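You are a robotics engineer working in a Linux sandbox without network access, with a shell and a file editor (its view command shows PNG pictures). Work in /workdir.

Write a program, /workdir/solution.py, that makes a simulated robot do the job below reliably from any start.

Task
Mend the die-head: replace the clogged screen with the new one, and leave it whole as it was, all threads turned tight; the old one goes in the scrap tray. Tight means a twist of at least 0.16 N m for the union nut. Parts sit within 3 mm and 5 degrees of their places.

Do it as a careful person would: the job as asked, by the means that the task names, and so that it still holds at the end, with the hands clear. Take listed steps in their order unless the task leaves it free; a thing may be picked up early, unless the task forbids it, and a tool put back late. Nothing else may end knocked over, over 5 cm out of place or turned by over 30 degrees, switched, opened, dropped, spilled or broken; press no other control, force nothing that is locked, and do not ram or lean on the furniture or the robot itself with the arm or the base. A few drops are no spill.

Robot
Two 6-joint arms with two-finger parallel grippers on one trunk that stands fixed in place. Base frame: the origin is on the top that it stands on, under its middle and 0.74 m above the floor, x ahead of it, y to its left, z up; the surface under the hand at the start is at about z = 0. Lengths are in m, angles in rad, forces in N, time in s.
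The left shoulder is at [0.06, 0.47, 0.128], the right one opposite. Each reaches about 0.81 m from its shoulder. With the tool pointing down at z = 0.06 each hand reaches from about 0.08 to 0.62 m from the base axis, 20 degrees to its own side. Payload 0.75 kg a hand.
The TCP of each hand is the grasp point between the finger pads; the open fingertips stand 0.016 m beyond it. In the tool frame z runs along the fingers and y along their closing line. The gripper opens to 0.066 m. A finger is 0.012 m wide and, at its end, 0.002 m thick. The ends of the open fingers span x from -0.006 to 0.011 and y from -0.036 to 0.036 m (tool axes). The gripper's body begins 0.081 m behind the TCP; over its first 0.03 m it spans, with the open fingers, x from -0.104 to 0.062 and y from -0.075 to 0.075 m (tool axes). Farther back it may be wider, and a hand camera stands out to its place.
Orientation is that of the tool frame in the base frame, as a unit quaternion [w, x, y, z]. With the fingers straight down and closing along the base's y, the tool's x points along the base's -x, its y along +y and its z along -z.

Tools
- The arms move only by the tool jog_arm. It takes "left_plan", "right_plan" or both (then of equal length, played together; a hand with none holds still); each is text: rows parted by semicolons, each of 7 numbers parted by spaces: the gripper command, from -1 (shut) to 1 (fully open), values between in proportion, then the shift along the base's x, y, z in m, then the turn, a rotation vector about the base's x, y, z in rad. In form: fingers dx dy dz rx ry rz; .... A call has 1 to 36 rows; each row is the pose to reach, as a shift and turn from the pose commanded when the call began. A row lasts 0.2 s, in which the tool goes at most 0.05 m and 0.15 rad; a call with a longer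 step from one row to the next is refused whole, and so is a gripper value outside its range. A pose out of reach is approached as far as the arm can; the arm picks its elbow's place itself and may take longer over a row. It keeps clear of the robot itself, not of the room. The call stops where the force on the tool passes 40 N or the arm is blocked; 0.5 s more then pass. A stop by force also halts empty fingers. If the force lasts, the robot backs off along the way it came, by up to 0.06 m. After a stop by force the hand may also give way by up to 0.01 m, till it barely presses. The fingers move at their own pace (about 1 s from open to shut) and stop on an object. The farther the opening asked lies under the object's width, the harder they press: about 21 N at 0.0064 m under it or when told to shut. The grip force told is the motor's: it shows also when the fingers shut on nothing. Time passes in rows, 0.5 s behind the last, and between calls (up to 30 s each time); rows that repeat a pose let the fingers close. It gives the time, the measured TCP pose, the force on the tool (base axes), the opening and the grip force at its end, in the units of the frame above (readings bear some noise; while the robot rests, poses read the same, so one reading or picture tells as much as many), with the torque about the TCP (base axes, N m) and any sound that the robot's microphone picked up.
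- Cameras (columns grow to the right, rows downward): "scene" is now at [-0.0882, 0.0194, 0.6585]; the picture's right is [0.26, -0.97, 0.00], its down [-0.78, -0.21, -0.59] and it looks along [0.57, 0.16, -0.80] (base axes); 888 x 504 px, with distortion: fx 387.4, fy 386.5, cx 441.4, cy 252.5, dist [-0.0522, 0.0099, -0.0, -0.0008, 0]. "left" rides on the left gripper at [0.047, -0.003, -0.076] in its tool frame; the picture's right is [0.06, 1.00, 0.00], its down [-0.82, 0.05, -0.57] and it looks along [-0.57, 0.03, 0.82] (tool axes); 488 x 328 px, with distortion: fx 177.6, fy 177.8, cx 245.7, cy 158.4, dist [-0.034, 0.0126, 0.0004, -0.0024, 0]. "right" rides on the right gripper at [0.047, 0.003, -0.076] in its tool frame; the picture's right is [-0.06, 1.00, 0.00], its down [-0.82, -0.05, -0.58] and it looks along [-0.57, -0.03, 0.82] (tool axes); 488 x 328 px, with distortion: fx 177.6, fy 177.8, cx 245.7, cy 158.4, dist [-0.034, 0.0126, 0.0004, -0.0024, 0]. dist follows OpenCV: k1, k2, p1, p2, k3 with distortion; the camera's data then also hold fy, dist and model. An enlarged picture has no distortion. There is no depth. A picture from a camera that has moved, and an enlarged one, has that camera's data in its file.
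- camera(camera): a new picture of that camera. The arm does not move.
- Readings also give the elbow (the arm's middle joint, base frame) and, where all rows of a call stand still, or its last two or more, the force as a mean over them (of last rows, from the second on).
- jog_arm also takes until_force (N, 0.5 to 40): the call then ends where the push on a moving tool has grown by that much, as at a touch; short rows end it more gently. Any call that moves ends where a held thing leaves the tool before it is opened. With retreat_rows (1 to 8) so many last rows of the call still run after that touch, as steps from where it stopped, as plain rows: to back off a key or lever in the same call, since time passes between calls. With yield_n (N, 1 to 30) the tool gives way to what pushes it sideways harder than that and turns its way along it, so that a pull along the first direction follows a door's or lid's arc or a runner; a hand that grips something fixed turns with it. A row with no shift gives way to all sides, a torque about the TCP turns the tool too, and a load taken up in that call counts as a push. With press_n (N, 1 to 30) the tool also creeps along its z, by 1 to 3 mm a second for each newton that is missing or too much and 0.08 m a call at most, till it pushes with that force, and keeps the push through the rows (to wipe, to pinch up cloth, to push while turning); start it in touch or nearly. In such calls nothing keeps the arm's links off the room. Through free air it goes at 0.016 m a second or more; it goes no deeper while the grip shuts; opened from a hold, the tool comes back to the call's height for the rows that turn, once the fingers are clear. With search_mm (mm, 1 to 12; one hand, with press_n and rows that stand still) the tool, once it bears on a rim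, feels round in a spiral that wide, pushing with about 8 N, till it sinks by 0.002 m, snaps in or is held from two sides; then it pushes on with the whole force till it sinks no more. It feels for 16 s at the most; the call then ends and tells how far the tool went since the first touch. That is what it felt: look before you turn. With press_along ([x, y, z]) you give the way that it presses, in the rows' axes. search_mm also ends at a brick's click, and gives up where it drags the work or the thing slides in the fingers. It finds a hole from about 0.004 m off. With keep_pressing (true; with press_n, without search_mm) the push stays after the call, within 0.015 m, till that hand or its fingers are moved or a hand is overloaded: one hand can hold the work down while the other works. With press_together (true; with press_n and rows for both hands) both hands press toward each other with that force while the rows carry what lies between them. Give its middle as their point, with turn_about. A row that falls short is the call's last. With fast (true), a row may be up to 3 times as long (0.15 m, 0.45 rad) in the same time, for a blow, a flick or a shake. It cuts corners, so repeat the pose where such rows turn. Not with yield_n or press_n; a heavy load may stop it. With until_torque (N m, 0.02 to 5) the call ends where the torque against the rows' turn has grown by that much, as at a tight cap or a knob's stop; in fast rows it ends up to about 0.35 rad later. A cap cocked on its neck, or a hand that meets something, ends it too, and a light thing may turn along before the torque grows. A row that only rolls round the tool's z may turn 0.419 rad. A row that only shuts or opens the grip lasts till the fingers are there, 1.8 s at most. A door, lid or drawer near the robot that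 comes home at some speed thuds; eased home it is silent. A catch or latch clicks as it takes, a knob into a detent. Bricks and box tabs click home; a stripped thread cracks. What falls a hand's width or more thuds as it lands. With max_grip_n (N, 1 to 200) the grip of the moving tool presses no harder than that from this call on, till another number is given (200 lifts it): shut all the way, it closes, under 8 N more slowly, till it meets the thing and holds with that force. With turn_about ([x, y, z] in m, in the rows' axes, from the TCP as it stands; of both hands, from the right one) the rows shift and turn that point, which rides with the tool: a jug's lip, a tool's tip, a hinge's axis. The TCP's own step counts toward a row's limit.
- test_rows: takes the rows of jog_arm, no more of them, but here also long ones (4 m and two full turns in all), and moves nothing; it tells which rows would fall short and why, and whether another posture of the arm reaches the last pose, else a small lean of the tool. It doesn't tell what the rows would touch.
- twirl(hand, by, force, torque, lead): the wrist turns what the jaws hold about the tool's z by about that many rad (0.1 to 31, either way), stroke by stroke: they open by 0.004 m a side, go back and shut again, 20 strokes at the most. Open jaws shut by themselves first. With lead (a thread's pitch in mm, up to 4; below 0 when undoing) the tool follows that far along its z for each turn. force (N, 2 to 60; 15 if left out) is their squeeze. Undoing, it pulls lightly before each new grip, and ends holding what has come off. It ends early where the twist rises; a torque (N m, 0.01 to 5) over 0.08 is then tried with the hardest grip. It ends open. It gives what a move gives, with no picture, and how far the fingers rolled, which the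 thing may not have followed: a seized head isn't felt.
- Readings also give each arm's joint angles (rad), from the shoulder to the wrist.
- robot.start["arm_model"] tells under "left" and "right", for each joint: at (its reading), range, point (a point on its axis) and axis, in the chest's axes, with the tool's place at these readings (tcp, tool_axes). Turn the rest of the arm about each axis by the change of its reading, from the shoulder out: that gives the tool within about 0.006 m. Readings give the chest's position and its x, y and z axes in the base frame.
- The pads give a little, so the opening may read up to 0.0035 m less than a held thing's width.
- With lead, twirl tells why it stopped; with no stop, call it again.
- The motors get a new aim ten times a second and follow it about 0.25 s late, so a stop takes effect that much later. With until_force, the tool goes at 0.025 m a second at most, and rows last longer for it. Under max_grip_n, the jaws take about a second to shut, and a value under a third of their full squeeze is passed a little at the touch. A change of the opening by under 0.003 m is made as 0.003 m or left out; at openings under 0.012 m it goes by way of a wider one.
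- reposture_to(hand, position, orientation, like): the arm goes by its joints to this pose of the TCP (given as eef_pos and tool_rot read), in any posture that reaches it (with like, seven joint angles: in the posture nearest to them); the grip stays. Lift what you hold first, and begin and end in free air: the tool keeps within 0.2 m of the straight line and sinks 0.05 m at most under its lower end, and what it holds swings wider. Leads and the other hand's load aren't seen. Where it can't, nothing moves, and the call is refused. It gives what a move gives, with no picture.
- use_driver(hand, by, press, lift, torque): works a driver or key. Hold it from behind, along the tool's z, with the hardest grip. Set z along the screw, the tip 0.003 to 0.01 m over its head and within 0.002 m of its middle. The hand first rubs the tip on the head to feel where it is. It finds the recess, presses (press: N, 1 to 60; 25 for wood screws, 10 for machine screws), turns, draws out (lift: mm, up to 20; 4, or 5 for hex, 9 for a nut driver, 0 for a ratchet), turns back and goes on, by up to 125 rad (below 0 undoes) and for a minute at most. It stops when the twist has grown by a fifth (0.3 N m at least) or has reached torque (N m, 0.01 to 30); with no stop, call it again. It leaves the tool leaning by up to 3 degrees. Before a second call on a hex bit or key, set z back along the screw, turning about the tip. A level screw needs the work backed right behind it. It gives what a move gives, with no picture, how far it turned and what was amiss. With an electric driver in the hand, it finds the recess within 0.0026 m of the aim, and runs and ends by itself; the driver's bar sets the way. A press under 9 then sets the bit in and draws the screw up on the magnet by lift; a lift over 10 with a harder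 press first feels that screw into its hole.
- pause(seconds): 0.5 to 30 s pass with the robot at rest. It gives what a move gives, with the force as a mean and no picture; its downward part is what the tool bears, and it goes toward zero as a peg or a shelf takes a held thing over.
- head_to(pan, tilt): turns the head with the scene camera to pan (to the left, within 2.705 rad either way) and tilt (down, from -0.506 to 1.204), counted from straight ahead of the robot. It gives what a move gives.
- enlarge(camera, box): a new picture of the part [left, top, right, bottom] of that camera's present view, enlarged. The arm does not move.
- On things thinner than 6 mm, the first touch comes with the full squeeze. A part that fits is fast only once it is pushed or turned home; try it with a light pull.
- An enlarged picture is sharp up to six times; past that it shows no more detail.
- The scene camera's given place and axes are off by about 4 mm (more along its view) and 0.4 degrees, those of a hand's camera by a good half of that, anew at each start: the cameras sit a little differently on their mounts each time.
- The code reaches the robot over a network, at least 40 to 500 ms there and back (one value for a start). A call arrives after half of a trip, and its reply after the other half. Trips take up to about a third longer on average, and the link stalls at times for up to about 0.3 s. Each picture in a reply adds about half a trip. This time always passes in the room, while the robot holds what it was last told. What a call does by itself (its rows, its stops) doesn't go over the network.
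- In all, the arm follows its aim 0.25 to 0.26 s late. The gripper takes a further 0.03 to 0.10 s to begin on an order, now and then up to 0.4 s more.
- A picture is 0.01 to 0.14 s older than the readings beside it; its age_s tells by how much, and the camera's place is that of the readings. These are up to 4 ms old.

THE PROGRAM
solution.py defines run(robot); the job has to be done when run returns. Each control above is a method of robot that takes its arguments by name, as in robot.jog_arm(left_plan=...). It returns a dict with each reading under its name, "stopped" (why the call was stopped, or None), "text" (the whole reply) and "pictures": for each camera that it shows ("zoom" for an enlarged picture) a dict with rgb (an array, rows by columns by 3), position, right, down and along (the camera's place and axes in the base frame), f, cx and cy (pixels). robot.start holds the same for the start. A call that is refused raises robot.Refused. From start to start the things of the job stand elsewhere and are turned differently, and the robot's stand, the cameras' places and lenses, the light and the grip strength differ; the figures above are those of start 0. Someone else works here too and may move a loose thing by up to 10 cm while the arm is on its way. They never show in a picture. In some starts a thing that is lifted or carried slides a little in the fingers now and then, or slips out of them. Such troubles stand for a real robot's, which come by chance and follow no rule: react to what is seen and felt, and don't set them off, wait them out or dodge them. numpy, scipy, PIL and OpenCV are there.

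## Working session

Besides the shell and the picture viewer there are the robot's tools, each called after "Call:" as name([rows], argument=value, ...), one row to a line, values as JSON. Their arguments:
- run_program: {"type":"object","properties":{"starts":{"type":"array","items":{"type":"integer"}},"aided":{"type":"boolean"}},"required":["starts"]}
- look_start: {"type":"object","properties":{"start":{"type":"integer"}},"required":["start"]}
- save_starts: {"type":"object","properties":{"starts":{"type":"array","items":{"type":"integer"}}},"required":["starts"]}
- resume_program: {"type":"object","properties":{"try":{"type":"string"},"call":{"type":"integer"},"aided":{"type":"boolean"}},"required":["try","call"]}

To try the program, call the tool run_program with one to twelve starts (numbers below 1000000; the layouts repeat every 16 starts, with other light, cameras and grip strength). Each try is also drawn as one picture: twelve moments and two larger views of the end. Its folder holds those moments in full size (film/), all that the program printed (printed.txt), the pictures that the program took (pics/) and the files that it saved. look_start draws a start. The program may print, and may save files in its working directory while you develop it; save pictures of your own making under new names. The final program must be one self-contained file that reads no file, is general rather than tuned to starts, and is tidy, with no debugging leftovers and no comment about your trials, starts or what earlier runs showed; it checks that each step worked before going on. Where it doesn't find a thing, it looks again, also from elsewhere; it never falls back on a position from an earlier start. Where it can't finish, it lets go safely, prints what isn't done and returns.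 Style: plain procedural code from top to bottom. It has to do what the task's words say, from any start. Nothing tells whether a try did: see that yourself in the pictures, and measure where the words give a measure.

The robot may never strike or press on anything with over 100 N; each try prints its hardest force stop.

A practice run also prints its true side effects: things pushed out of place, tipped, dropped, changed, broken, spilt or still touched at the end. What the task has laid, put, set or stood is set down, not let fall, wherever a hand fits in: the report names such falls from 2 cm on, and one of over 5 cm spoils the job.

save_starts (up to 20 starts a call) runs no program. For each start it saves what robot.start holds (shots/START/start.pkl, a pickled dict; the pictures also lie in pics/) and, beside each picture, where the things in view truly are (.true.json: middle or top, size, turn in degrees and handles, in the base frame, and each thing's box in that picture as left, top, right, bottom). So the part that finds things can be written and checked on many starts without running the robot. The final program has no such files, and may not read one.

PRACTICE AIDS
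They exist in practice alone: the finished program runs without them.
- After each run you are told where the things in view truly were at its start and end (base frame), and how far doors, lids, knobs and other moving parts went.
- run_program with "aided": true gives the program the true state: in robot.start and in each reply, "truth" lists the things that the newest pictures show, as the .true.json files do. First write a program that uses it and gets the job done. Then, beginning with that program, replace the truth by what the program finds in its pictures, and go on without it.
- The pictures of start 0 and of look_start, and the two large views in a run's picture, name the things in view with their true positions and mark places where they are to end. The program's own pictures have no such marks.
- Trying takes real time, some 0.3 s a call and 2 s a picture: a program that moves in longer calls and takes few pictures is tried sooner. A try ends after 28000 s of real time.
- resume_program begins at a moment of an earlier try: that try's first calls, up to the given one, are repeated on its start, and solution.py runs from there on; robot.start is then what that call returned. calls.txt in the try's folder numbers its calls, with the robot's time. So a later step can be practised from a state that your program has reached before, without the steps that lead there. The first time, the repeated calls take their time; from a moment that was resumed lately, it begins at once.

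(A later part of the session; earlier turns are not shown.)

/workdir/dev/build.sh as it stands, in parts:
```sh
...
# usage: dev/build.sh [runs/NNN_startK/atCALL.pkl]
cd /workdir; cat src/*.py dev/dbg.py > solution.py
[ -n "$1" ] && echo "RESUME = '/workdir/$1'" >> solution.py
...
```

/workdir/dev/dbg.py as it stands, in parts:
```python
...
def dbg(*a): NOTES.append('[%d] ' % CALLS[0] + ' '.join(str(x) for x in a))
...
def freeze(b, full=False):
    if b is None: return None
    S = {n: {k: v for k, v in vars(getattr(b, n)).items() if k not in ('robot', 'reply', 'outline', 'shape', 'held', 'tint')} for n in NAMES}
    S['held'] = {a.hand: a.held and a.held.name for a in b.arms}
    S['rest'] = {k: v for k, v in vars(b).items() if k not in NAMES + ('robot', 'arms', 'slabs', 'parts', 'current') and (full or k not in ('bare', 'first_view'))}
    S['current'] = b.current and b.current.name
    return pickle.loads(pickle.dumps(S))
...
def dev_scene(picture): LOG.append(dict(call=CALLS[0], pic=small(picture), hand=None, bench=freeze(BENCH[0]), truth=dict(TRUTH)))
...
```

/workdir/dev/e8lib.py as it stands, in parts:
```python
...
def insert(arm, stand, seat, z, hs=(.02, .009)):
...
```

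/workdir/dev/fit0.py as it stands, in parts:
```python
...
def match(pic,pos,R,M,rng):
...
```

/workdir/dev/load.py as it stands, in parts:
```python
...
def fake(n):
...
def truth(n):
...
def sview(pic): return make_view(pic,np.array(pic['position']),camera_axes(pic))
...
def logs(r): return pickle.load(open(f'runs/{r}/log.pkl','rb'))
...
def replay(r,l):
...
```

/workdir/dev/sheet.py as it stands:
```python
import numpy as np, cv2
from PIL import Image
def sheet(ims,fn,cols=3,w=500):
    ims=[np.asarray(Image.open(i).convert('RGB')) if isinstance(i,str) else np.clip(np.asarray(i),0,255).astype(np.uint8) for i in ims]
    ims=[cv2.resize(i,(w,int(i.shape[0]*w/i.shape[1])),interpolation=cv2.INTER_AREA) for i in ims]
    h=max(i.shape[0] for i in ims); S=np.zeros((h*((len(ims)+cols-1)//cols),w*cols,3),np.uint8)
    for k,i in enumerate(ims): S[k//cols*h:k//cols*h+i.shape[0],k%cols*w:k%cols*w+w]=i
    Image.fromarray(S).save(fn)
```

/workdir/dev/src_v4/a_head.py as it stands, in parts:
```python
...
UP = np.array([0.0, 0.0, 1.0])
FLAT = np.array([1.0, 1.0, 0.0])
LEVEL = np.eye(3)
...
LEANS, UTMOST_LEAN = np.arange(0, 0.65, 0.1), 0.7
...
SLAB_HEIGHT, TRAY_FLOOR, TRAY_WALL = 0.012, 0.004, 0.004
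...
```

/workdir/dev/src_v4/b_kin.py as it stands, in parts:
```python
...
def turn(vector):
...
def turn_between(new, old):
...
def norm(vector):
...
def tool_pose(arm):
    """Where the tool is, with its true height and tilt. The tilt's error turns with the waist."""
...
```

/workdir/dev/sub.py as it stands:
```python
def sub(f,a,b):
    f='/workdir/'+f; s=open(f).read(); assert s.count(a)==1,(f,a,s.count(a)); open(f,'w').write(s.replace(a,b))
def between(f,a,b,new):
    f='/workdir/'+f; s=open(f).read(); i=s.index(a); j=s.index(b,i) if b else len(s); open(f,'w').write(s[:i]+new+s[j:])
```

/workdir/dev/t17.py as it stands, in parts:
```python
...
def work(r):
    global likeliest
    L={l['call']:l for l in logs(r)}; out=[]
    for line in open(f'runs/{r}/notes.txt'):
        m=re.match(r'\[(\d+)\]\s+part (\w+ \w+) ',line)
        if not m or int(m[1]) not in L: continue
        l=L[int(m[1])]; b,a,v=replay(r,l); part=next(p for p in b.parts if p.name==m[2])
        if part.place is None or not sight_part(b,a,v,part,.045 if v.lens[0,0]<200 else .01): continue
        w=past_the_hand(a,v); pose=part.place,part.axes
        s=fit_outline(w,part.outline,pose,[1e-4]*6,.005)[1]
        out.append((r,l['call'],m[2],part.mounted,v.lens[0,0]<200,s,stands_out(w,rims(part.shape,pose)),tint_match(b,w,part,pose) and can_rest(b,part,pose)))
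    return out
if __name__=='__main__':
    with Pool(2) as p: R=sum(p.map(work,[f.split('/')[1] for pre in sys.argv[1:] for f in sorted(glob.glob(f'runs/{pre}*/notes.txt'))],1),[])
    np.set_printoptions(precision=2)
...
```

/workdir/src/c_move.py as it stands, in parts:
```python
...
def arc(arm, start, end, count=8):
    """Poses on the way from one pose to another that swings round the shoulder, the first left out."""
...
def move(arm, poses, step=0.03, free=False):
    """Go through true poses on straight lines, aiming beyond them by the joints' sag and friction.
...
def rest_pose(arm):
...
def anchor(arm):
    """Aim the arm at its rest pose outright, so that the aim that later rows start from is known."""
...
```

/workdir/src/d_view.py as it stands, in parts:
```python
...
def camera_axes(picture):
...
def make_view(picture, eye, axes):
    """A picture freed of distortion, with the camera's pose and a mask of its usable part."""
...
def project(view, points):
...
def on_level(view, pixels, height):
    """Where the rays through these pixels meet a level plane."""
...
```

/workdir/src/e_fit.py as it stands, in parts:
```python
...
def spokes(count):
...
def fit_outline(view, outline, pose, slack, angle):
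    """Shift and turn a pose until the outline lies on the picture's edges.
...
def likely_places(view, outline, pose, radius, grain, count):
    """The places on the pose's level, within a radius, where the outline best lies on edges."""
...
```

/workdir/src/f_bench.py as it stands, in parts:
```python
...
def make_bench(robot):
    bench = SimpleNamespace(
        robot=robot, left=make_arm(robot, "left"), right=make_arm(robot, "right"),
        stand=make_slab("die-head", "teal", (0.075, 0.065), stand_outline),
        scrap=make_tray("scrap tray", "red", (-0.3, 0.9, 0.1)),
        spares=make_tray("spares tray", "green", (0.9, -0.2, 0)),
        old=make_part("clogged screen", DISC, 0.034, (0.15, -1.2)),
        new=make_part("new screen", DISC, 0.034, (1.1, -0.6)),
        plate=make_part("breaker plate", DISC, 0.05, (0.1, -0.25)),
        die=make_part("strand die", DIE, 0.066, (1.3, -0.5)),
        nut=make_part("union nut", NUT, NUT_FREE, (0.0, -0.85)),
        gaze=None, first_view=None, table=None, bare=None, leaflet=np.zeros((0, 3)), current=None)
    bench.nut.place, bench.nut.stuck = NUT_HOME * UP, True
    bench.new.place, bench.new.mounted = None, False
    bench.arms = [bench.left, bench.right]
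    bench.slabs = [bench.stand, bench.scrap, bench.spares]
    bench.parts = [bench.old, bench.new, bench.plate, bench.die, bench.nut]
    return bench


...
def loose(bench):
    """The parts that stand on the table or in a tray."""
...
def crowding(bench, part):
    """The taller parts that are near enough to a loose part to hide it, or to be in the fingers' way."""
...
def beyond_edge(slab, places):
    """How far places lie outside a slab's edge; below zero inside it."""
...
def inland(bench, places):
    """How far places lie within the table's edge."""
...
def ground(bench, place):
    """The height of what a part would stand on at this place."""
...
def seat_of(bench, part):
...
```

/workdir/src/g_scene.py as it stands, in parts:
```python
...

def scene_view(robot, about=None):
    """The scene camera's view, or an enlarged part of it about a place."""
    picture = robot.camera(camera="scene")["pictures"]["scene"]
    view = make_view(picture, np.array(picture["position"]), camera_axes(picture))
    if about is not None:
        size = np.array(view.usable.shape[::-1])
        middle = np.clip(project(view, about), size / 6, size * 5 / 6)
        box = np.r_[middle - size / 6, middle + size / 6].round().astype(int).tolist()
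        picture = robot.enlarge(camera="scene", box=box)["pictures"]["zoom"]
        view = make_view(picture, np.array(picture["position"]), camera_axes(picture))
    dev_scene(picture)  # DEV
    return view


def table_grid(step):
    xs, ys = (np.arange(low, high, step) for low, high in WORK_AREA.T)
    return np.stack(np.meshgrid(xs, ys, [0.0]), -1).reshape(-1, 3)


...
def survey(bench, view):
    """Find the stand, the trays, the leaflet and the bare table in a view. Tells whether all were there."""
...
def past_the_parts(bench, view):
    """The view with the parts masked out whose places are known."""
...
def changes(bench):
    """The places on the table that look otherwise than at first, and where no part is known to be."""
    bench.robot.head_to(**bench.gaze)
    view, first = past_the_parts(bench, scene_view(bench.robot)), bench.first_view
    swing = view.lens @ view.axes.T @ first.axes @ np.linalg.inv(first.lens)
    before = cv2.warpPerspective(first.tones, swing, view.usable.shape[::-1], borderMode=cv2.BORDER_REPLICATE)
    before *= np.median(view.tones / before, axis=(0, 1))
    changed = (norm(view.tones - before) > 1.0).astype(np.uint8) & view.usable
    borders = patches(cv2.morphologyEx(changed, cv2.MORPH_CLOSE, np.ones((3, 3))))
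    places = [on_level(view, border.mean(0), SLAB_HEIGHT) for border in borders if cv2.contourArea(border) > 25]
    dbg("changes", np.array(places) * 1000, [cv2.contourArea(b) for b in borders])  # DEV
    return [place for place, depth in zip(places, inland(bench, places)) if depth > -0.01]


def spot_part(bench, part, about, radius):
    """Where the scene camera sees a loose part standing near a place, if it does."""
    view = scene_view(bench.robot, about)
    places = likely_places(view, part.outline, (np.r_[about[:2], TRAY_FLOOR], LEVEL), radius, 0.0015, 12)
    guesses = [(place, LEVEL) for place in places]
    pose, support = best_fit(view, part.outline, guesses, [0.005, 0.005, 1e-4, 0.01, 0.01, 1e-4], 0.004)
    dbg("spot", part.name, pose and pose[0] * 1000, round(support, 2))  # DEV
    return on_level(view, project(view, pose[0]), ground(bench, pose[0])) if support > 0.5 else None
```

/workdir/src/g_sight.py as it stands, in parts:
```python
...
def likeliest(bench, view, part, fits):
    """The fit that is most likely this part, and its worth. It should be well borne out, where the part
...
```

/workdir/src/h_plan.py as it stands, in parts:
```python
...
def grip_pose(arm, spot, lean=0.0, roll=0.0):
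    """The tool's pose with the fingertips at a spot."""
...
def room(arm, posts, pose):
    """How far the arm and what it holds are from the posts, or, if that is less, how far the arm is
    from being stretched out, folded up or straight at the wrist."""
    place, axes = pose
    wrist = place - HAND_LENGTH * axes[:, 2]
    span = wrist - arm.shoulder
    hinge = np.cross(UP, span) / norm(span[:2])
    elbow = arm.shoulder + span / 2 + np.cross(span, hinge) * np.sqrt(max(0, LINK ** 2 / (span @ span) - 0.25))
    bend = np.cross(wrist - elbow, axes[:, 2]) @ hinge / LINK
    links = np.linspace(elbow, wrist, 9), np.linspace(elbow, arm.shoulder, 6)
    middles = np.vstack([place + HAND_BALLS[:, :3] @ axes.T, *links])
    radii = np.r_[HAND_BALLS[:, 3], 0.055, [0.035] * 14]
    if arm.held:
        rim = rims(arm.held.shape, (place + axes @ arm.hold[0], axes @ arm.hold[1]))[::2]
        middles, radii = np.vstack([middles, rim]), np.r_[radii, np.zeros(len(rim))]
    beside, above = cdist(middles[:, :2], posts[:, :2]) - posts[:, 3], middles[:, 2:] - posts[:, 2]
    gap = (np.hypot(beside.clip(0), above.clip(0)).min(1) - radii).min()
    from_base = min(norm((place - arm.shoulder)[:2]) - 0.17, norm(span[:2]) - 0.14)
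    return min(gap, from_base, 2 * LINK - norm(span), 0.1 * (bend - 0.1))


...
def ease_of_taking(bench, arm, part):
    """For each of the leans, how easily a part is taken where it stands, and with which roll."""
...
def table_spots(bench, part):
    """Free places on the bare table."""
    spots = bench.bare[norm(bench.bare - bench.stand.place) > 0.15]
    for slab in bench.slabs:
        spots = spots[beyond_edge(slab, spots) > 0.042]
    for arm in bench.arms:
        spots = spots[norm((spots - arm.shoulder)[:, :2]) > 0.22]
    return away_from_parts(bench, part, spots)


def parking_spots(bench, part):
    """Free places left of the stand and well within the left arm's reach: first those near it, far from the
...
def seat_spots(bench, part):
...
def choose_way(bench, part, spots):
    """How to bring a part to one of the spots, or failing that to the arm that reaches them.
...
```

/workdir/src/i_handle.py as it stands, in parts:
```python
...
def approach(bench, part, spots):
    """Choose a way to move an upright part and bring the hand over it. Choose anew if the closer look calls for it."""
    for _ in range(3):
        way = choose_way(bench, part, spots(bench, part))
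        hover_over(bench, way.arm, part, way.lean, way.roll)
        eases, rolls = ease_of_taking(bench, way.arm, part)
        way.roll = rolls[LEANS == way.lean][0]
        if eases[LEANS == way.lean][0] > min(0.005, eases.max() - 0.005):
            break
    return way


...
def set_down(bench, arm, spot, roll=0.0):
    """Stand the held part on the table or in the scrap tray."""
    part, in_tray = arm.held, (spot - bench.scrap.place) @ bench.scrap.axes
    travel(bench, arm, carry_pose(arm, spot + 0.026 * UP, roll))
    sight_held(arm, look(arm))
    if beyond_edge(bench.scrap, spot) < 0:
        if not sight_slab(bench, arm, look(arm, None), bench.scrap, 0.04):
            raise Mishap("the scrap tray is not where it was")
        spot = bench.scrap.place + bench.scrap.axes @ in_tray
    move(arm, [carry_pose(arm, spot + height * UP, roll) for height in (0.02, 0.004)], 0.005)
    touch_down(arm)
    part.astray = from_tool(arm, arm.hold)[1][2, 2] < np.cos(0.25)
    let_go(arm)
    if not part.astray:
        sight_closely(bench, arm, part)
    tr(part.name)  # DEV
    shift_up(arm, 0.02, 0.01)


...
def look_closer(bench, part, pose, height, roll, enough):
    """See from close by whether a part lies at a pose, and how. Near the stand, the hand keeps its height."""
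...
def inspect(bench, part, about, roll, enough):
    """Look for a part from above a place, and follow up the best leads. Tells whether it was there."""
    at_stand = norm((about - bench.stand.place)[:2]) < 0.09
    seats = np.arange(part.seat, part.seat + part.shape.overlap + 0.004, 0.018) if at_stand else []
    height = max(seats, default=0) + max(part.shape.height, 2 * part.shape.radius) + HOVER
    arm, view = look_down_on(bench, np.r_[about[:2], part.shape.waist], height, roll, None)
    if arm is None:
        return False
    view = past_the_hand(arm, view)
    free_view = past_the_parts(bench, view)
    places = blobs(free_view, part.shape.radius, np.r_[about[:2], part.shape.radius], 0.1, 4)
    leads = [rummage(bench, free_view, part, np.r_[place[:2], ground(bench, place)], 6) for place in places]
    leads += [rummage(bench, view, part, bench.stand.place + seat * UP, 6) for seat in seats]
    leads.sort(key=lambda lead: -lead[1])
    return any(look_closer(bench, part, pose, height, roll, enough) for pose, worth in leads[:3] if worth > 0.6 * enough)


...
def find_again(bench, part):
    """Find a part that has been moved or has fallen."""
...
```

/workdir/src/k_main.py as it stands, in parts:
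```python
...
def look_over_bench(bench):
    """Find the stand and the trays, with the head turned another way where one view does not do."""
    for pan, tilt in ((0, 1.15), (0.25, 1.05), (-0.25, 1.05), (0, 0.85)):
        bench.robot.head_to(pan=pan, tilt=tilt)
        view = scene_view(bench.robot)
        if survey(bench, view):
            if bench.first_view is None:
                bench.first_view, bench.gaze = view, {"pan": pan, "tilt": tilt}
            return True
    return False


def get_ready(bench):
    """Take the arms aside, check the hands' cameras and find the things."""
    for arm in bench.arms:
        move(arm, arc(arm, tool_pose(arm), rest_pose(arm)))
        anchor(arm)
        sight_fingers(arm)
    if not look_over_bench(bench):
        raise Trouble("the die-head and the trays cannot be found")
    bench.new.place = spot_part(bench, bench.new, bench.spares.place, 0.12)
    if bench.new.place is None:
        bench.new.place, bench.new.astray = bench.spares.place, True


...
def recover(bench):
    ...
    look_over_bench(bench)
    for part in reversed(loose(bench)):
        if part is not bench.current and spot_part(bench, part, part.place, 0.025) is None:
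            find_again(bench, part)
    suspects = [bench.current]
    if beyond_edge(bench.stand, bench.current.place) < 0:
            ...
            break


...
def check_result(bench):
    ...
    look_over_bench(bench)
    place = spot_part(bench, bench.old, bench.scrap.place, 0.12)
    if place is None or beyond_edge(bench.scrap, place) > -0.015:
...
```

```bash
cd /workdir && python - <<'E'
exec(open('dev/load.py').read())
last=None
for l in logs('040_start131'):
    t=l['truth'].get('union nut')
    if t and (last is None or norm(np.array(t['centre'])[:2]-last[:2])>.003): print(l['call'],t['centre'],t['yaw']); last=np.array(t['centre'])
E
grep " way \|=====\|travel" runs/040_start131/notes.txt | sed -n 12,44p | cut -c1-130; sed -n 186,250p runs/039_start131/calls.txt | tr '\n' ';'
```

```text
3 [0.537, 0.226, 0.053] 112.0
180 [0.414, 0.49, 0.057] 160.0
357 [0.536, 0.224, 0.148] 129.0
359 [0.537, 0.228, 0.141] 129.0
[162] way union nut left 0.2 0.0 [415. 490.   0.] ease 36 True
[163] travel left [537.9 226.3 143.9] bow 0.00 top 144 room 25 edge 0
[178] travel left [415.4 489.9  83.1] bow 0.04 top 181 room 20 edge 80
[189] way strand die left 0.1 0.0 [295. 490.   0.] ease 38 True
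[190] travel left [540.2 225.5 151.3] bow 0.00 top 149 room 25 edge 0
[201] travel left [297.8 490.1  58.8] bow 0.04 top 122 room 17 edge 80
[212] way breaker plate left 0.1 0.0 [490. 595.   0.] ease 38 True
[213] travel left [540.  225.6 122.3] bow 0.00 top 121 room 25 edge 0
[230] travel left [493.6 596.   48.8] bow -0.04 top 98 room 17 edge 80
[241] ===== scrap_old_screen 0 t 377.9
[241] way clogged screen left 0.6000000000000001 -0.6000000000000001 [601.8  64.2   4. ] ease 12 True
[242] travel left [532.2 226.1 105.6] bow 0.00 top 104 room 25 edge 0
[253] travel left [596.9  67.7  50.9] bow 0.00 top 86 room 24 edge 80
[264] ===== put_together 0 t 407.5
[264] way new screen left 0.0 0.0 [539.1 226.8  34. ] ease 36 True
[265] travel left [510.4 414.9  72. ] bow 0.00 top 83 room 25 edge 0
[275] travel left [542.4 225.2  79.1] bow 0.00 top 84 room 19 edge 80
[288] way breaker plate left 0.1 0.0 [537.5 226.9  50. ] ease 38 True
[289] travel left [493.  595.7  72.3] bow 0.00 top 103 room 25 edge 0
[299] travel left [540.3 225.5  94.8] bow 0.00 top 98 room 18 edge 80
[318] way strand die left 0.1 0.0 [537.9 226.7  66. ] ease 38 True
[319] travel left [299.  489.8  85.3] bow 0.06 top 119 room 25 edge 0
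[328] travel left [540.6 225.2 122.3] bow -0.08 top 123 room 18 edge 80
[345] way union nut left 0.2 0.0 [538.  226.9  30. ] ease 36 True
[346] travel left [416.8 489.6 113.5] bow 0.00 top 147 room 25 edge 0
[355] travel left [539.4 226.  176.3] bow 0.04 top 182 room 20 edge 80
[387] ===== tighten 0 t 554.0
[388] travel left [538.6 226.1 143.8] bow 0.00 top 142 room 25 edge 0
[482] ===== check_result 0 t 728.4
[482] travel left [308.5 546.8 220. ] bow 0.06 top 217 room 24 edge 0
186 310.3 s jog_arm;187 312.1 s jog_arm;188 313.5 s jog_arm;189 313.6 s enlarge;190 314.8 s jog_arm;191 316.9 s jog_arm;192 321.4 s jog_arm;193 321.4 s camera;194 323.5 s jog_arm;195 323.5 s enlarge;196 325.3 s jog_arm;197 325.4 s enlarge;198 327.4 s jog_arm;199 328.8 s jog_arm;200 328.9 s enlarge;201 330.2 s jog_arm;202 330.3 s enlarge;203 336.6 s jog_arm;204 336.7 s enlarge;205 338.6 s jog_arm;206 339.6 s jog_arm;207 340.6 s jog_arm;208 341.6 s jog_arm;209 342.4 s jog_arm;210 344.0 s jog_arm;211 345.4 s jog_arm;212 345.5 s enlarge;213 346.8 s jog_arm;214 348.6 s jog_arm;215 354.2 s jog_arm;216 354.3 s camera;217 356.4 s jog_arm;218 356.4 s enlarge;219 358.2 s jog_arm;220 359.2 s jog_arm;221 359.3 s enlarge;222 361.1 s jog_arm;223 362.7 s jog_arm;224 362.7 s enlarge;225 364.1 s jog_arm;226 364.2 s enlarge;227 369.8 s jog_arm;228 369.9 s enlarge;229 371.8 s jog_arm;230 372.8 s jog_arm;231 373.8 s jog_arm;232 374.6 s jog_arm;233 376.0 s jog_arm;234 377.2 s jog_arm;235 377.3 s enlarge;236 377.4 s camera;237 378.4 s jog_arm;238 379.8 s jog_arm;239 381.6 s jog_arm;240 385.4 s jog_arm;241 386.2 s reposture_to;242 387.3 s head_to;243 387.4 s camera;244 388.9 s jog_arm;245 392.5 s jog_arm;246 392.6 s camera;247 404.3 s jog_arm;248 405.4 s head_to;249 405.5 s camera;250 406.7 s jog_arm;
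```

```bash
cd /workdir && python - <<'E'
import sys,glob,cv2,json,numpy as np; sys.path.insert(0,'dev')
from sheet import sheet
ims=[]
for f in sorted(glob.glob('runs/039_start131/pics/*.png')):
    n=int(f.split('/')[-1].split('_')[0])
    if 213<=n<=265:
        j=json.load(open(f[:-3]+'json')); print(f.split('/')[-1],np.round(j['position'],3),end='; ')
        if 'left' in f or 219<=n<=224 or 244<=n<=249: im=cv2.imread(f)[...,::-1].copy(); cv2.putText(im,str(n),(5,25),0,.9,(0,0,255),2); ims.append(im)
sheet(ims,'my/a.png',4,350)
E
```

```text
214_zoom.png [0.34  0.46  0.148]; 222_zoom.png [0.341 0.459 0.152]; 227_left.png [0.491 0.248 0.221]; 229_zoom.png [0.488 0.249 0.194]; 231_zoom.png [0.489 0.249 0.17 ]; 234_zoom.png [0.489 0.249 0.175]; 236_zoom.png [0.49  0.248 0.192]; 238_zoom.png [0.23  0.495 0.129]; 247_zoom.png [0.232 0.496 0.126]; 251_left.png [0.49  0.247 0.192]; 253_zoom.png [0.489 0.248 0.164]; 257_zoom.png [0.49  0.249 0.143]; 260_zoom.png [0.49  0.248 0.151]; 262_zoom.png [0.492 0.246 0.166]; 264_zoom.png [0.444 0.537 0.121]; 
```

View /workdir/my/a.png

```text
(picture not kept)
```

```bash
cd /workdir && cat > solution.py <<'E'
def run(robot):
    r = robot.camera(camera="scene")
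    print([(t['name'], t.get('centre'), t.get('yaw')) for t in r['truth'] if 'nut' in t['name']], r['left_eef_pos'])
E
```

```text
(no output)
```

Call:
resume_program(try="039_start131", call=226, aided=true)

```text
start 131: the program crashed; ended at 364 s after 1 calls; force stops 0; side effects: dh breaker is still touched; picture: runs/041_start131/film.png
truly, at the start (base frame, m): die head stand middle [0.537, 0.226, 0.02], turned 112.0 degrees; strand die middle [0.537, 0.226, 0.083], turned 112.0 degrees; union nut middle [0.537, 0.226, 0.053], turned 112.0 degrees; scrap tray top [0.568, 0.01, 0.004], turned -74.0 degrees; die head leaflet middle [0.201, 0.08, 0.133], turned 82.0 degrees; scrap tray middle [0.568, 0.01, 0.006], turned -74.0 degrees; spares tray middle [0.548, -0.233, 0.006], turned 96.0 degrees
truly, at the end (base frame, m): die head stand middle [0.537, 0.226, 0.02], turned 112.0 degrees; new screen middle [0.505, 0.416, 0.011], turned 65.0 degrees; breaker plate middle [0.536, 0.225, 0.083], turned 111.0 degrees; strand die middle [0.282, 0.506, 0.017], turned 149.0 degrees; union nut middle [0.464, 0.538, 0.031], turned 156.0 degrees; clogged screen middle [0.537, 0.226, 0.045], turned 112.0 degrees; scrap tray top [0.568, 0.01, 0.004], turned -74.0 degrees; scrap tray middle [0.568, 0.01, 0.006], turned -74.0 degrees; die head leaflet middle [0.201, 0.08, 0.133], turned 82.0 degrees; spares tray middle [0.548, -0.233, 0.006], turned 96.0 degrees
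Traceback (most recent call last):
  File "solution.py", line 3, in run
    print([(t['name'], t.get('centre'), t.get('yaw')) for t in r['truth'] if 'nut' in t['name']], r['left_eef_pos'])
                                                                                                  ~^^^^^^^^^^^^^^^^
KeyError: 'left_eef_pos'
```

```bash
cd /workdir && python - <<'E'
exec(open('dev/sub.py').read())
between('src/g_scene.py','def scene_view','def table_grid','''def scene_view(bench, pan, tilt):
    """Turn the head and take the scene camera's view."""
    bench.robot.head_to(pan=pan, tilt=tilt)
    picture = bench.robot.camera(camera="scene")["pictures"]["scene"]
    dev_scene(picture)  # DEV
    bench.last_view = make_view(picture, np.array(picture["position"]), camera_axes(picture))
    return bench.last_view


def scene_close_up(bench, about):
    """An enlarged part of the scene camera's view, about a place."""
    size = np.array(bench.last_view.usable.shape[::-1])
    middle = np.clip(project(bench.last_view, about), size / 6, size * 5 / 6)
    box = np.r_[middle - size / 6, middle + size / 6].round().astype(int).tolist()
    picture = bench.robot.enlarge(camera="scene", box=box)["pictures"]["zoom"]
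    dev_scene(picture)  # DEV
    return make_view(picture, np.array(picture["position"]), camera_axes(picture))


''')
sub('src/g_scene.py','''    bench.robot.head_to(**bench.gaze)
    view, first = past_the_parts(bench, scene_view(bench.robot)), bench.first_view
''','''    view, first = past_the_parts(bench, scene_view(bench, *bench.gaze)), bench.first_view
''')
between('src/g_scene.py','def spot_part',None,'''def spot_part(bench, part, about):
    """Where the scene camera sees a loose part standing, at a place or within a hand's length of it, if it does."""
    view, slack = scene_close_up(bench, about), [0.005, 0.005, 1e-4, 0.01, 0.01, 1e-4]
    for radius in (0.025, 0.125):
        places = likely_places(view, part.outline, (np.r_[about[:2], TRAY_FLOOR], LEVEL), radius, 0.0015, 12)
        fits = [fit_outline(view, part.outline, (place, LEVEL), slack, 0.004) for place in places]
        pose, worth = likeliest(bench, view, part, fits)
        dbg("spot", part.name, about * 1000, radius, pose and pose[0] * 1000, round(worth, 2))  # DEV
        if worth > 0.45:
            return on_level(view, project(view, pose[0]), ground(bench, pose[0]))
    return None


def glance(bench):
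    """Check on the parts that wait on the table, and note where any has been moved to. Gives those that are amiss."""
    amiss = []
    for part in loose(bench):
        if part is not bench.current:
            place = spot_part(bench, part, part.place)
            if place is None or norm(place - part.place) > 0.025:
                part.place = part.place if place is None else place
                amiss.append(part)
    return amiss


''')
sub('src/k_main.py','''    for pan, tilt in ((0, 1.15), (0.25, 1.05), (-0.25, 1.05), (0, 0.85)):
        bench.robot.head_to(pan=pan, tilt=tilt)
        view = scene_view(bench.robot)
''','''    for gaze in ((0, 1.15), (0.25, 1.05), (-0.25, 1.05), (0, 0.85)):
        view = scene_view(bench, *gaze)
''')
sub('src/k_main.py','view, {"pan": pan, "tilt": tilt}','view, gaze')
sub('src/k_main.py','bench.spares.place, 0.12)','bench.spares.place)')
sub('src/k_main.py','bench.scrap.place, 0.12)','bench.scrap.place)')
sub('src/k_main.py','''    for part in reversed(loose(bench)):
        if part is not bench.current and spot_part(bench, part, part.place, 0.025) is None:
            find_again(bench, part)
''','''    for part in reversed(glance(bench)):
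        find_again(bench, part)
''')
sub('src/f_bench.py','gaze=None, first_view=None, table=None','gaze=None, first_view=None, last_view=None, table=None')
sub('src/i_handle.py','''        eases, rolls = ease_of_taking(bench, way.arm, part)
        way.roll = rolls[LEANS == way.lean][0]
        if eases[LEANS == way.lean][0] > min(0.005, eases.max() - 0.005):
            break
''','''        glance(bench)
        eases, rolls = ease_of_taking(bench, way.arm, part)
        way.roll = rolls[LEANS == way.lean][0]
        still_free = all(norm((other.place - way.spot)[:2]) > 0.1 for other in loose(bench) if other is not part)
        if still_free and eases[LEANS == way.lean][0] > min(0.005, eases.max() - 0.005):
            break
''')
sub('src/i_handle.py','''    leads.sort(key=lambda lead: -lead[1])
    return any(look_closer(bench, part, pose, height, roll, enough) for pose, worth in leads[:3] if worth > 0.6 * enough)
''','''    poses = [pose for pose, worth in sorted(leads, key=lambda lead: -lead[1]) if worth > 0.6 * enough]
    return any(look_closer(bench, part, pose, height, roll, enough) for pose in poses[:3])
''')
sub('dev/dbg.py',"('bare', 'first_view')","('bare', 'first_view', 'last_view')")
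E
python dev/final.py; dev/build.sh
```

```text
unused: set()
1740 lines; long: []
```

Call:
run_program(starts=[131,125,126,129,123,120], aided=true)

```text
start 131: the program ran to its end; ended at 577 s after 375 calls; force stops 0; side effects: none; picture: runs/042_start131/film.png
truly, at the start (base frame, m): die head stand middle [0.537, 0.226, 0.02], turned 112.0 degrees; strand die middle [0.537, 0.226, 0.083], turned 112.0 degrees; union nut middle [0.537, 0.226, 0.053], turned 112.0 degrees; scrap tray top [0.568, 0.01, 0.004], turned -74.0 degrees; die head leaflet middle [0.201, 0.08, 0.133], turned 82.0 degrees; scrap tray middle [0.568, 0.01, 0.006], turned -74.0 degrees; spares tray middle [0.548, -0.233, 0.006], turned 96.0 degrees
truly, at the end (base frame, m): die head stand middle [0.537, 0.226, 0.02], turned 112.0 degrees; new screen middle [0.537, 0.227, 0.045], turned 11.0 degrees; breaker plate middle [0.537, 0.227, 0.061], turned 112.0 degrees; strand die middle [0.21, 0.52, 0.017], turned 149.0 degrees; union nut middle [0.4, 0.444, 0.031], turned 154.0 degrees; clogged screen middle [0.598, 0.061, 0.015], turned 67.0 degrees; scrap tray top [0.568, 0.01, 0.004], turned -74.0 degrees; spares tray middle [0.548, -0.233, 0.006], turned 96.0 degrees
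Mishap: the strand die is not where it was
Stopped, because there is no room to move the strand die. Not done: Put on the new screen, the breaker plate, the strand die and the union nut. Tighten the union nut. Take the hands away and see that the clogged screen lies in the scrap tray.
ENDED 375 t 577.0

start 125: the program ran to its end; ended at 677 s after 482 calls; force stops 0; side effects: none; picture: runs/042_start125/film.png
truly, at the start (base frame, m): die head stand middle [0.067, 0.247, 0.02], turned 90.0 degrees; new screen middle [0.062, -0.144, 0.015], turned -104.0 degrees; strand die middle [0.067, 0.247, 0.083], turned 90.0 degrees; union nut middle [0.067, 0.247, 0.053], turned 90.0 degrees; scrap tray top [0.183, 0.058, 0.004], turned -92.0 degrees
truly, at the end (base frame, m): die head stand middle [0.067, 0.247, 0.02], turned 90.0 degrees; strand die middle [0.067, 0.247, 0.083], turned 156.0 degrees; union nut middle [0.067, 0.247, 0.053], turned -55.0 degrees; clogged screen middle [0.183, 0.059, 0.015], turned 104.0 degrees; scrap tray top [0.183, 0.058, 0.004], turned -92.0 degrees
The new screen is in, the union nut is tight, and the clogged screen is in the scrap tray.
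ENDED 482 t 676.8

start 126: the program ran to its end; ended at 859 s after 528 calls; force stops 0; side effects: none; picture: runs/042_start126/film.png
truly, at the start (base frame, m): die head stand middle [0.48, 0.271, 0.02], turned 93.0 degrees; new screen middle [0.43, -0.204, 0.015], turned 80.0 degrees; strand die middle [0.48, 0.271, 0.083], turned 93.0 degrees; union nut middle [0.48, 0.271, 0.053], turned 93.0 degrees; scrap tray top [0.461, 0.039, 0.004], turned -135.0 degrees; die head leaflet middle [0.198, 0.047, 0.133], turned 88.0 degrees; scrap tray middle [0.461, 0.039, 0.006], turned -135.0 degrees; spares tray middle [0.501, -0.249, 0.006], turned 101.0 degrees
truly, at the end (base frame, m): die head stand middle [0.48, 0.271, 0.02], turned 93.0 degrees; strand die middle [0.481, 0.271, 0.083], turned 95.0 degrees; union nut middle [0.48, 0.271, 0.053], turned -64.0 degrees; clogged screen middle [0.45, 0.07, 0.015], turned 72.0 degrees; scrap tray top [0.461, 0.039, 0.004], turned -135.0 degrees; spares tray middle [0.501, -0.249, 0.006], turned 101.0 degrees
The new screen is in, the union nut is tight, and the clogged screen is in the scrap tray.
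ENDED 528 t 857.8

start 129: the program ran to its end; ended at 734 s after 520 calls; force stops 0; side effects: none; picture: runs/042_start129/film.png
truly, at the start (base frame, m): die head stand middle [0.497, 0.202, 0.02], turned 69.0 degrees; new screen middle [0.608, -0.293, 0.015], turned -160.0 degrees; strand die middle [0.497, 0.202, 0.083], turned 69.0 degrees; union nut middle [0.497, 0.202, 0.053], turned 69.0 degrees; scrap tray top [0.577, -0.031, 0.004], turned 70.0 degrees; die head leaflet middle [0.203, 0.026, 0.133], turned 99.0 degrees; scrap tray middle [0.577, -0.031, 0.006], turned 70.0 degrees; spares tray middle [0.54, -0.261, 0.006], turned 104.0 degrees
truly, at the end (base frame, m): die head stand middle [0.497, 0.202, 0.02], turned 69.0 degrees; strand die middle [0.496, 0.203, 0.083], turned 69.0 degrees; union nut middle [0.497, 0.202, 0.053], turned 94.0 degrees; clogged screen middle [0.532, 0.014, 0.015], turned 56.0 degrees; scrap tray top [0.577, -0.031, 0.004], turned 70.0 degrees; spares tray middle [0.54, -0.261, 0.006], turned 104.0 degrees
The new screen is in, the union nut is tight, and the clogged screen is in the scrap tray.
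ENDED 520 t 733.1

start 123: the program ran to its end; ended at 977 s after 532 calls; force stops 0; side effects: none; picture: runs/042_start123/film.png
truly, at the start (base frame, m): die head stand middle [0.468, 0.244, 0.02], turned 125.0 degrees; new screen middle [0.572, -0.274, 0.015], turned 111.0 degrees; strand die middle [0.468, 0.244, 0.083], turned 125.0 degrees; union nut middle [0.468, 0.244, 0.053], turned 125.0 degrees; scrap tray top [0.493, -0.012, 0.004], turned 165.0 degrees; die head leaflet middle [0.191, 0.014, 0.133], turned 92.0 degrees; scrap tray middle [0.493, -0.012, 0.006], turned 165.0 degrees
truly, at the end (base frame, m): die head stand middle [0.468, 0.244, 0.02], turned 125.0 degrees; strand die middle [0.468, 0.244, 0.083], turned 124.0 degrees; union nut middle [0.468, 0.244, 0.053], turned -31.0 degrees; clogged screen middle [0.474, 0.024, 0.015], turned 107.0 degrees; scrap tray top [0.493, -0.012, 0.004], turned 165.0 degrees
The new screen is in, the union nut is tight, and the clogged screen is in the scrap tray.
ENDED 532 t 975.3

start 120: the program ran to its end; ended at 757 s after 531 calls; force stops 0; side effects: none; picture: runs/042_start120/film.png
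truly, at the start (base frame, m): die head stand middle [0.451, 0.244, 0.02], turned 89.0 degrees; strand die middle [0.451, 0.244, 0.083], turned 89.0 degrees; union nut middle [0.451, 0.244, 0.053], turned 89.0 degrees; scrap tray top [0.515, 0.027, 0.004], turned -104.0 degrees; die head leaflet middle [0.224, 0.069, 0.133], turned 101.0 degrees; scrap tray middle [0.515, 0.027, 0.006], turned -104.0 degrees; spares tray middle [0.532, -0.282, 0.006], turned 113.0 degrees
truly, at the end (base frame, m): die head stand middle [0.452, 0.244, 0.02], turned 89.0 degrees; strand die middle [0.452, 0.244, 0.083], turned 91.0 degrees; union nut middle [0.452, 0.244, 0.053], turned -60.0 degrees; clogged screen middle [0.48, 0.064, 0.015], turned 75.0 degrees; scrap tray top [0.515, 0.027, 0.004], turned -104.0 degrees; spares tray middle [0.532, -0.281, 0.006], turned 113.0 degrees
The new screen is in, the union nut is tight, and the clogged screen is in the scrap tray.
ENDED 531 t 756.5
```

```bash
cd /workdir; cat > dev/t22.py <<'E'
# worths of scene-camera sightings, true and false
exec(open('dev/load.py').read())
import re
from multiprocessing import Pool
def work(r):
    L={l['call']:l for l in logs(r)}; out=[]
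    for line in open(f'runs/{r}/notes.txt'):
        m=re.match(r'\[(\d+)\] spot (\w+ \w+) \[([^\]]*)\] 0.025',line)
        if not m: continue
        l=L[int(m[1])]; b,a,v=replay(r,l); part=next(p for p in b.parts if p.name==m[2]); about=np.array(m[3].split(),float)/1e3
        if m[2] not in l['truth']: continue
        c=np.array(l['truth'][m[2]]['centre']); t0=time.time()
        places = likely_places(v, part.outline, (np.r_[about[:2], TRAY_FLOOR], LEVEL), .125, 0.0015, 12)
        fits = [fit_outline(v, part.outline, (p, LEVEL), [0.005, 0.005, 1e-4, 0.01, 0.01, 1e-4], 0.004) for p in places]
        near=[norm((f[0][0]-c)[:2])<.02 for f in fits]
        out.append((r,int(m[1]),m[2],likeliest(b,v,part,[f for f,n in zip(fits,near) if n])[1],likeliest(b,v,part,[f for f,n in zip(fits,near) if not n])[1],time.time()-t0))
    return out
if __name__=='__main__':
    with Pool(2) as p: R=sum(p.map(work,[f.split('/')[1] for pre in sys.argv[1:] for f in sorted(glob.glob(f'runs/{pre}*/notes.txt'))],1),[])
    np.set_printoptions(precision=2)
    for key in sorted({x[2] for x in R}):
        X=[x for x in R if x[2]==key]; A=np.array([x[3:] for x in X])
        print(key,len(X),'true',np.percentile(A[:,0],[0,10,25,50]),'false',np.percentile(A[:,1],[50,90,100]),'t %.1f'%A[:,2].mean(),X[A[:,1].argmax()][:2],[x[:2] for x in X if x[3]<.45])
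E
python dev/t22.py 042
cat src/*.py dev/dbg.py > solution.py; cat >> solution.py <<'E'
def run(robot):
    bench = make_bench(robot); arm = bench.left
    move(arm, arc(arm, tool_pose(arm), rest_pose(arm))); anchor(arm)
    import re
    first = True
    for lean, roll in ((0, 0), (0, 1.5), (-.2, 0), (-.4, 0), (-.3, 1.5)):
        out = []
        for r in (.18, .16, .145, .13, .115):
            place, axes = grip_pose(arm, arm.shoulder * FLAT + turn(.1 * UP) @ [r, 0, .008], lean, roll)
            row = np.r_[1, place - arm.order[0], turn_between(axes, arm.order[1])]
            t = robot.test_rows(left_plan=' '.join('%.5f' % v for v in row))['text']
            print(lean, roll, r, t[:170].replace('\n', ' '))
E
```

```text
breaker plate 12 true [0.   0.64 0.65 0.68] false [0.   0.   0.22] t 1.2 ('042_start131', 277) [('042_start125', 231)]
clogged screen 28 true [0.64 0.66 0.67 0.7 ] false [0. 0. 0.] t 1.2 ('042_start120', 284) []
new screen 30 true [0.6  0.62 0.64 0.7 ] false [0.   0.   0.09] t 1.2 ('042_start129', 9) []
strand die 24 true [0.   0.67 0.75 0.79] false [0.   0.31 0.35] t 1.2 ('042_start126', 281) [('042_start125', 232)]
union nut 36 true [0.24 0.54 0.56 0.73] false [0. 0. 0.] t 1.0 ('042_start120', 194) [('042_start125', 180), ('042_start125', 206), ('042_start125', 233)]
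```

Call:
run_program(starts=[131], aided=true)

```text
start 131: the program ran to its end; ended at 7 s after 27 calls; force stops 0; side effects: none; picture: runs/043_start131/film.png
truly, at the start (base frame, m): die head stand middle [0.537, 0.226, 0.02], turned 112.0 degrees; strand die middle [0.537, 0.226, 0.083], turned 112.0 degrees; union nut middle [0.537, 0.226, 0.053], turned 112.0 degrees; scrap tray top [0.568, 0.01, 0.004], turned -74.0 degrees; die head leaflet middle [0.201, 0.08, 0.133], turned 82.0 degrees; scrap tray middle [0.568, 0.01, 0.006], turned -74.0 degrees; spares tray middle [0.548, -0.233, 0.006], turned 96.0 degrees
truly, at the end (base frame, m): die head stand middle [0.537, 0.226, 0.02], turned 112.0 degrees; strand die middle [0.537, 0.226, 0.083], turned 112.0 degrees; union nut middle [0.537, 0.226, 0.053], turned 112.0 degrees; scrap tray top [0.568, 0.01, 0.004], turned -74.0 degrees; die head leaflet middle [0.201, 0.08, 0.133], turned 82.0 degrees; scrap tray middle [0.568, 0.01, 0.006], turned -74.0 degrees; spares tray middle [0.548, -0.233, 0.006], turned 96.0 degrees
0 0 0.18 every row is in reach
0 0 0.16 every row is in reach
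0 0 0.145 every row is in reach
0 0 0.13 left hand would fall short: row 1 (row 1: the arm would meet the robot's body; short by 0.007 m and 0.0 rad; no clear posture reaches the last pose from here; it does wit
0 0 0.115 left hand would fall short: row 1 (row 1: the arm would meet the robot's body; short by 0.024 m and 0.017 rad; no clear posture reaches the last pose from here)
0 1.5 0.18 every row is in reach
0 1.5 0.16 left hand would fall short: row 1 (row 1: the arm would meet the robot's body; short by 0.029 m and 0.209 rad; no clear posture reaches the last pose from here; it does w
0 1.5 0.145 left hand would fall short: row 1 (row 1: the arm would meet the robot's body; short by 0.044 m and 0.314 rad; no clear posture reaches the last pose from here)
0 1.5 0.13 left hand would fall short: row 1 (row 1: the arm would meet the robot's body; short by 0.057 m and 0.401 rad; no clear posture reaches the last pose from here)
0 1.5 0.115 left hand would fall short: row 1 (row 1: the arm would meet the robot's body; short by 0.07 m and 0.471 rad; no clear posture reaches the last pose from here)
-0.2 0 0.18 every row is in reach
-0.2 0 0.16 every row is in reach
-0.2 0 0.145 every row is in reach
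-0.2 0 0.13 every row is in reach
-0.2 0 0.115 left hand would fall short: row 1 (row 1: the arm would meet the robot's body; short by 0.009 m and 0.017 rad; no clear posture reaches the last pose from here; it does w
-0.4 0 0.18 every row is in reach
-0.4 0 0.16 every row is in reach
-0.4 0 0.145 every row is in reach
-0.4 0 0.13 every row is in reach
-0.4 0 0.115 every row is in reach
-0.3 1.5 0.18 every row is in reach
-0.3 1.5 0.16 left hand would fall short: row 1 (row 1: the arm would meet the robot's body; short by 0.021 m and 0.157 rad; no clear posture reaches the last pose from here; it does w
-0.3 1.5 0.145 left hand would fall short: row 1 (row 1: the arm would meet the robot's body; short by 0.038 m and 0.279 rad; no clear posture reaches the last pose from here)
-0.3 1.5 0.13 left hand would fall short: row 1 (row 1: the arm would meet the robot's body; short by 0.053 m and 0.367 rad; no clear posture reaches the last pose from here)
-0.3 1.5 0.115 left hand would fall short: row 1 (row 1: the arm would meet the robot's body; short by 0.069 m and 0.471 rad; no clear posture reaches the last pose from here)
```

```bash
cd /workdir && python - <<'E'
exec(open('dev/sub.py').read())
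sub('src/h_plan.py','''    from_base = min(norm((place - arm.shoulder)[:2]) - 0.17, norm(span[:2]) - 0.14)
''','''    from_base = min(norm((place - arm.shoulder)[:2]) - 0.045 * abs(axes[:, 0] @ hinge), norm(span[:2])) - 0.14
''')
sub('src/h_plan.py','''spots[norm((spots - arm.shoulder)[:, :2]) > 0.22]''','''spots[norm((spots - arm.shoulder)[:, :2]) > 0.245]''')
E
cat > dev/t23.py <<'E'
# dry plan of every layout, then shifted parked parts
exec(open('dev/load.py').read())
from multiprocessing import Pool
def work(r):
    n=int(r.split('start')[1]); b=make_bench(fake(0))
    f=sorted(glob.glob(f'{r}/pics/*_scene.png'))[2]
    p=json.load(open(f[:-3]+'json')); p['rgb']=cv2.imread(f)[...,::-1]
    assert survey(b,sview(p)); T=truth(n%16)
    b.new.place=np.r_[T['new screen']['centre'][:2],.004] if 'new screen' in T else b.spares.place+.004*UP
    out='%2d:'%(n%16)
    def go(part,spots):
        s=''
        for _ in range(4):
            w=choose_way(b,part,spots(b,part)); part.place,part.mounted=w.spot,False
            s+=' %s%s[%.0f %.0f]e%.0f'%(part.name[:2],'' if w.direct else '>',*(w.spot[:2]*100),w.ease*1000)
            if w.direct: return s
    try:
        for part in (b.new,b.nut,b.die,b.plate): out+=go(part,parking_spots)
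        out+=' left %d'%len(parking_spots(b,b.old)); out+=go(b.old,scrap_spots)
    except Trouble as e: return out+' '+str(e)
    bad=[];tot=0
    if len(sys.argv)>1:
      for part in (b.new,b.plate,b.die,b.nut):
        home=part.place
        for d in .1*spokes(8):
            part.place=home+d
            if inland(b,[part.place])[0]<.02 or any(norm((o.place-part.place)[:2])<.05 for o in loose(b) if o is not part) or min(beyond_edge(s,part.place) for s in b.slabs)<.02 or crowding(b,part): continue
            if len(b.leaflet) and norm((b.leaflet-part.place)[:,:2]).min()<.03: continue
            tot+=1
            try:
                w=choose_way(b,part,seat_spots(b,part))
                if w.ease<0: bad.append('%s[%.0f %.0f]e%.0f'%(part.name[:2],*(part.place[:2]*100),w.ease*1000))
            except Trouble: bad.append('%s[%.0f %.0f]X'%(part.name[:2],*(part.place[:2]*100)))
        part.place,part.mounted=seat_of(b,part),True
    return out+'  | %d '%tot+' '.join(bad)
if __name__=='__main__':
    with Pool(2) as p: print(*p.map(work,sorted(glob.glob('runs/03[89]_*'))[:16],1),sep='\n')
E
time python dev/t23.py all
```

```text
 0: ne>[39 4]e34 ne[51 45]e34 un[40 49]e40 st[49 57]e40 br[28 58]e40 left 7 cl[50 2]e32  | 22 
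 1: ne>[40 -2]e27 ne[49 37]e34 un[39 43]e38 st[51 49]e39 br[40 57]e40 left 34 cl[54 3]e29  | 23 
 2: ne>[37 12]e13 ne[49 40]e32 un[39 45]e40 st[45 55]e40 br[30 57]e40 left 4 cl[46 8]e23  | 24 
 3: ne>[40 6]e31 ne[51 42]e28 un[40 49]e36 st[49 58]e36 br[28 58]e38 left 11 cl[60 6]e11  | 26 
 4: ne>[39 -0]e31 ne[51 42]e31 un[40 46]e36 st[51 54]e38 br[30 55]e38 left 25 cl[54 4]e30  | 24 
 5: ne>[49 -3]e6 ne>[43 10]e15 ne[51 42]e38 un[40 46]e36 st[49 57]e36 br[30 55]e38 left 4 cl[56 6]e29  | 25 
 6: ne>[39 -0]e36 ne[45 39]e36 un[34 45]e40 st[51 49]e40 br[40 55]e40 left 18 cl[48 0]e31  | 25 
 7: ne>[39 8]e25 ne[51 48]e28 un[40 52]e40 st[28 60]e40 br[45 63]e40 left 0 cl[40 9]e32  | 20 
 8: ne>[50 1]e30 ne[51 42]e23 un[39 43]e40 st[45 54]e40 br[30 55]e40 left 32 cl[49 7]e36  | 25 
 9: ne>[46 2]e32 ne[49 40]e32 un[37 43]e40 st[45 52]e40 br[30 57]e40 left 15 cl[48 6]e36  | 22 
10: ne>[34 -2]e38 ne[48 34]e38 un[37 39]e40 st[45 48]e40 br[31 52]e40 left 8 cl[48 3]e34  | 21 
11: ne>[37 1]e35 ne[48 40]e35 un[37 45]e40 st[51 52]e40 br[40 58]e40 left 18 cl[46 1]e34  | 23 
12: ne>[40 -6]e23 ne[51 42]e23 un[39 45]e40 st[46 54]e40 br[36 60]e40 left 4 cl[48 3]e34  | 21 
13: ne[22 19]e28 un[25 31]e40 st[28 58]e40 br[21 67]e38 left 0 cl[18 6]e40  | 14 
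14: ne>[43 2]e27 ne[48 43]e28 un[37 48]e40 st[46 55]e40 br[28 60]e40 left 4 cl[43 8]e40  | 20 
15: ne>[40 -9]e23 ne[51 42]e12 un[39 43]e40 st[45 54]e40 br[30 55]e40 left 14 cl[45 6]e38  | 26 
real	0m45.005s
user	1m25.929s
sys	0m0.444s
```

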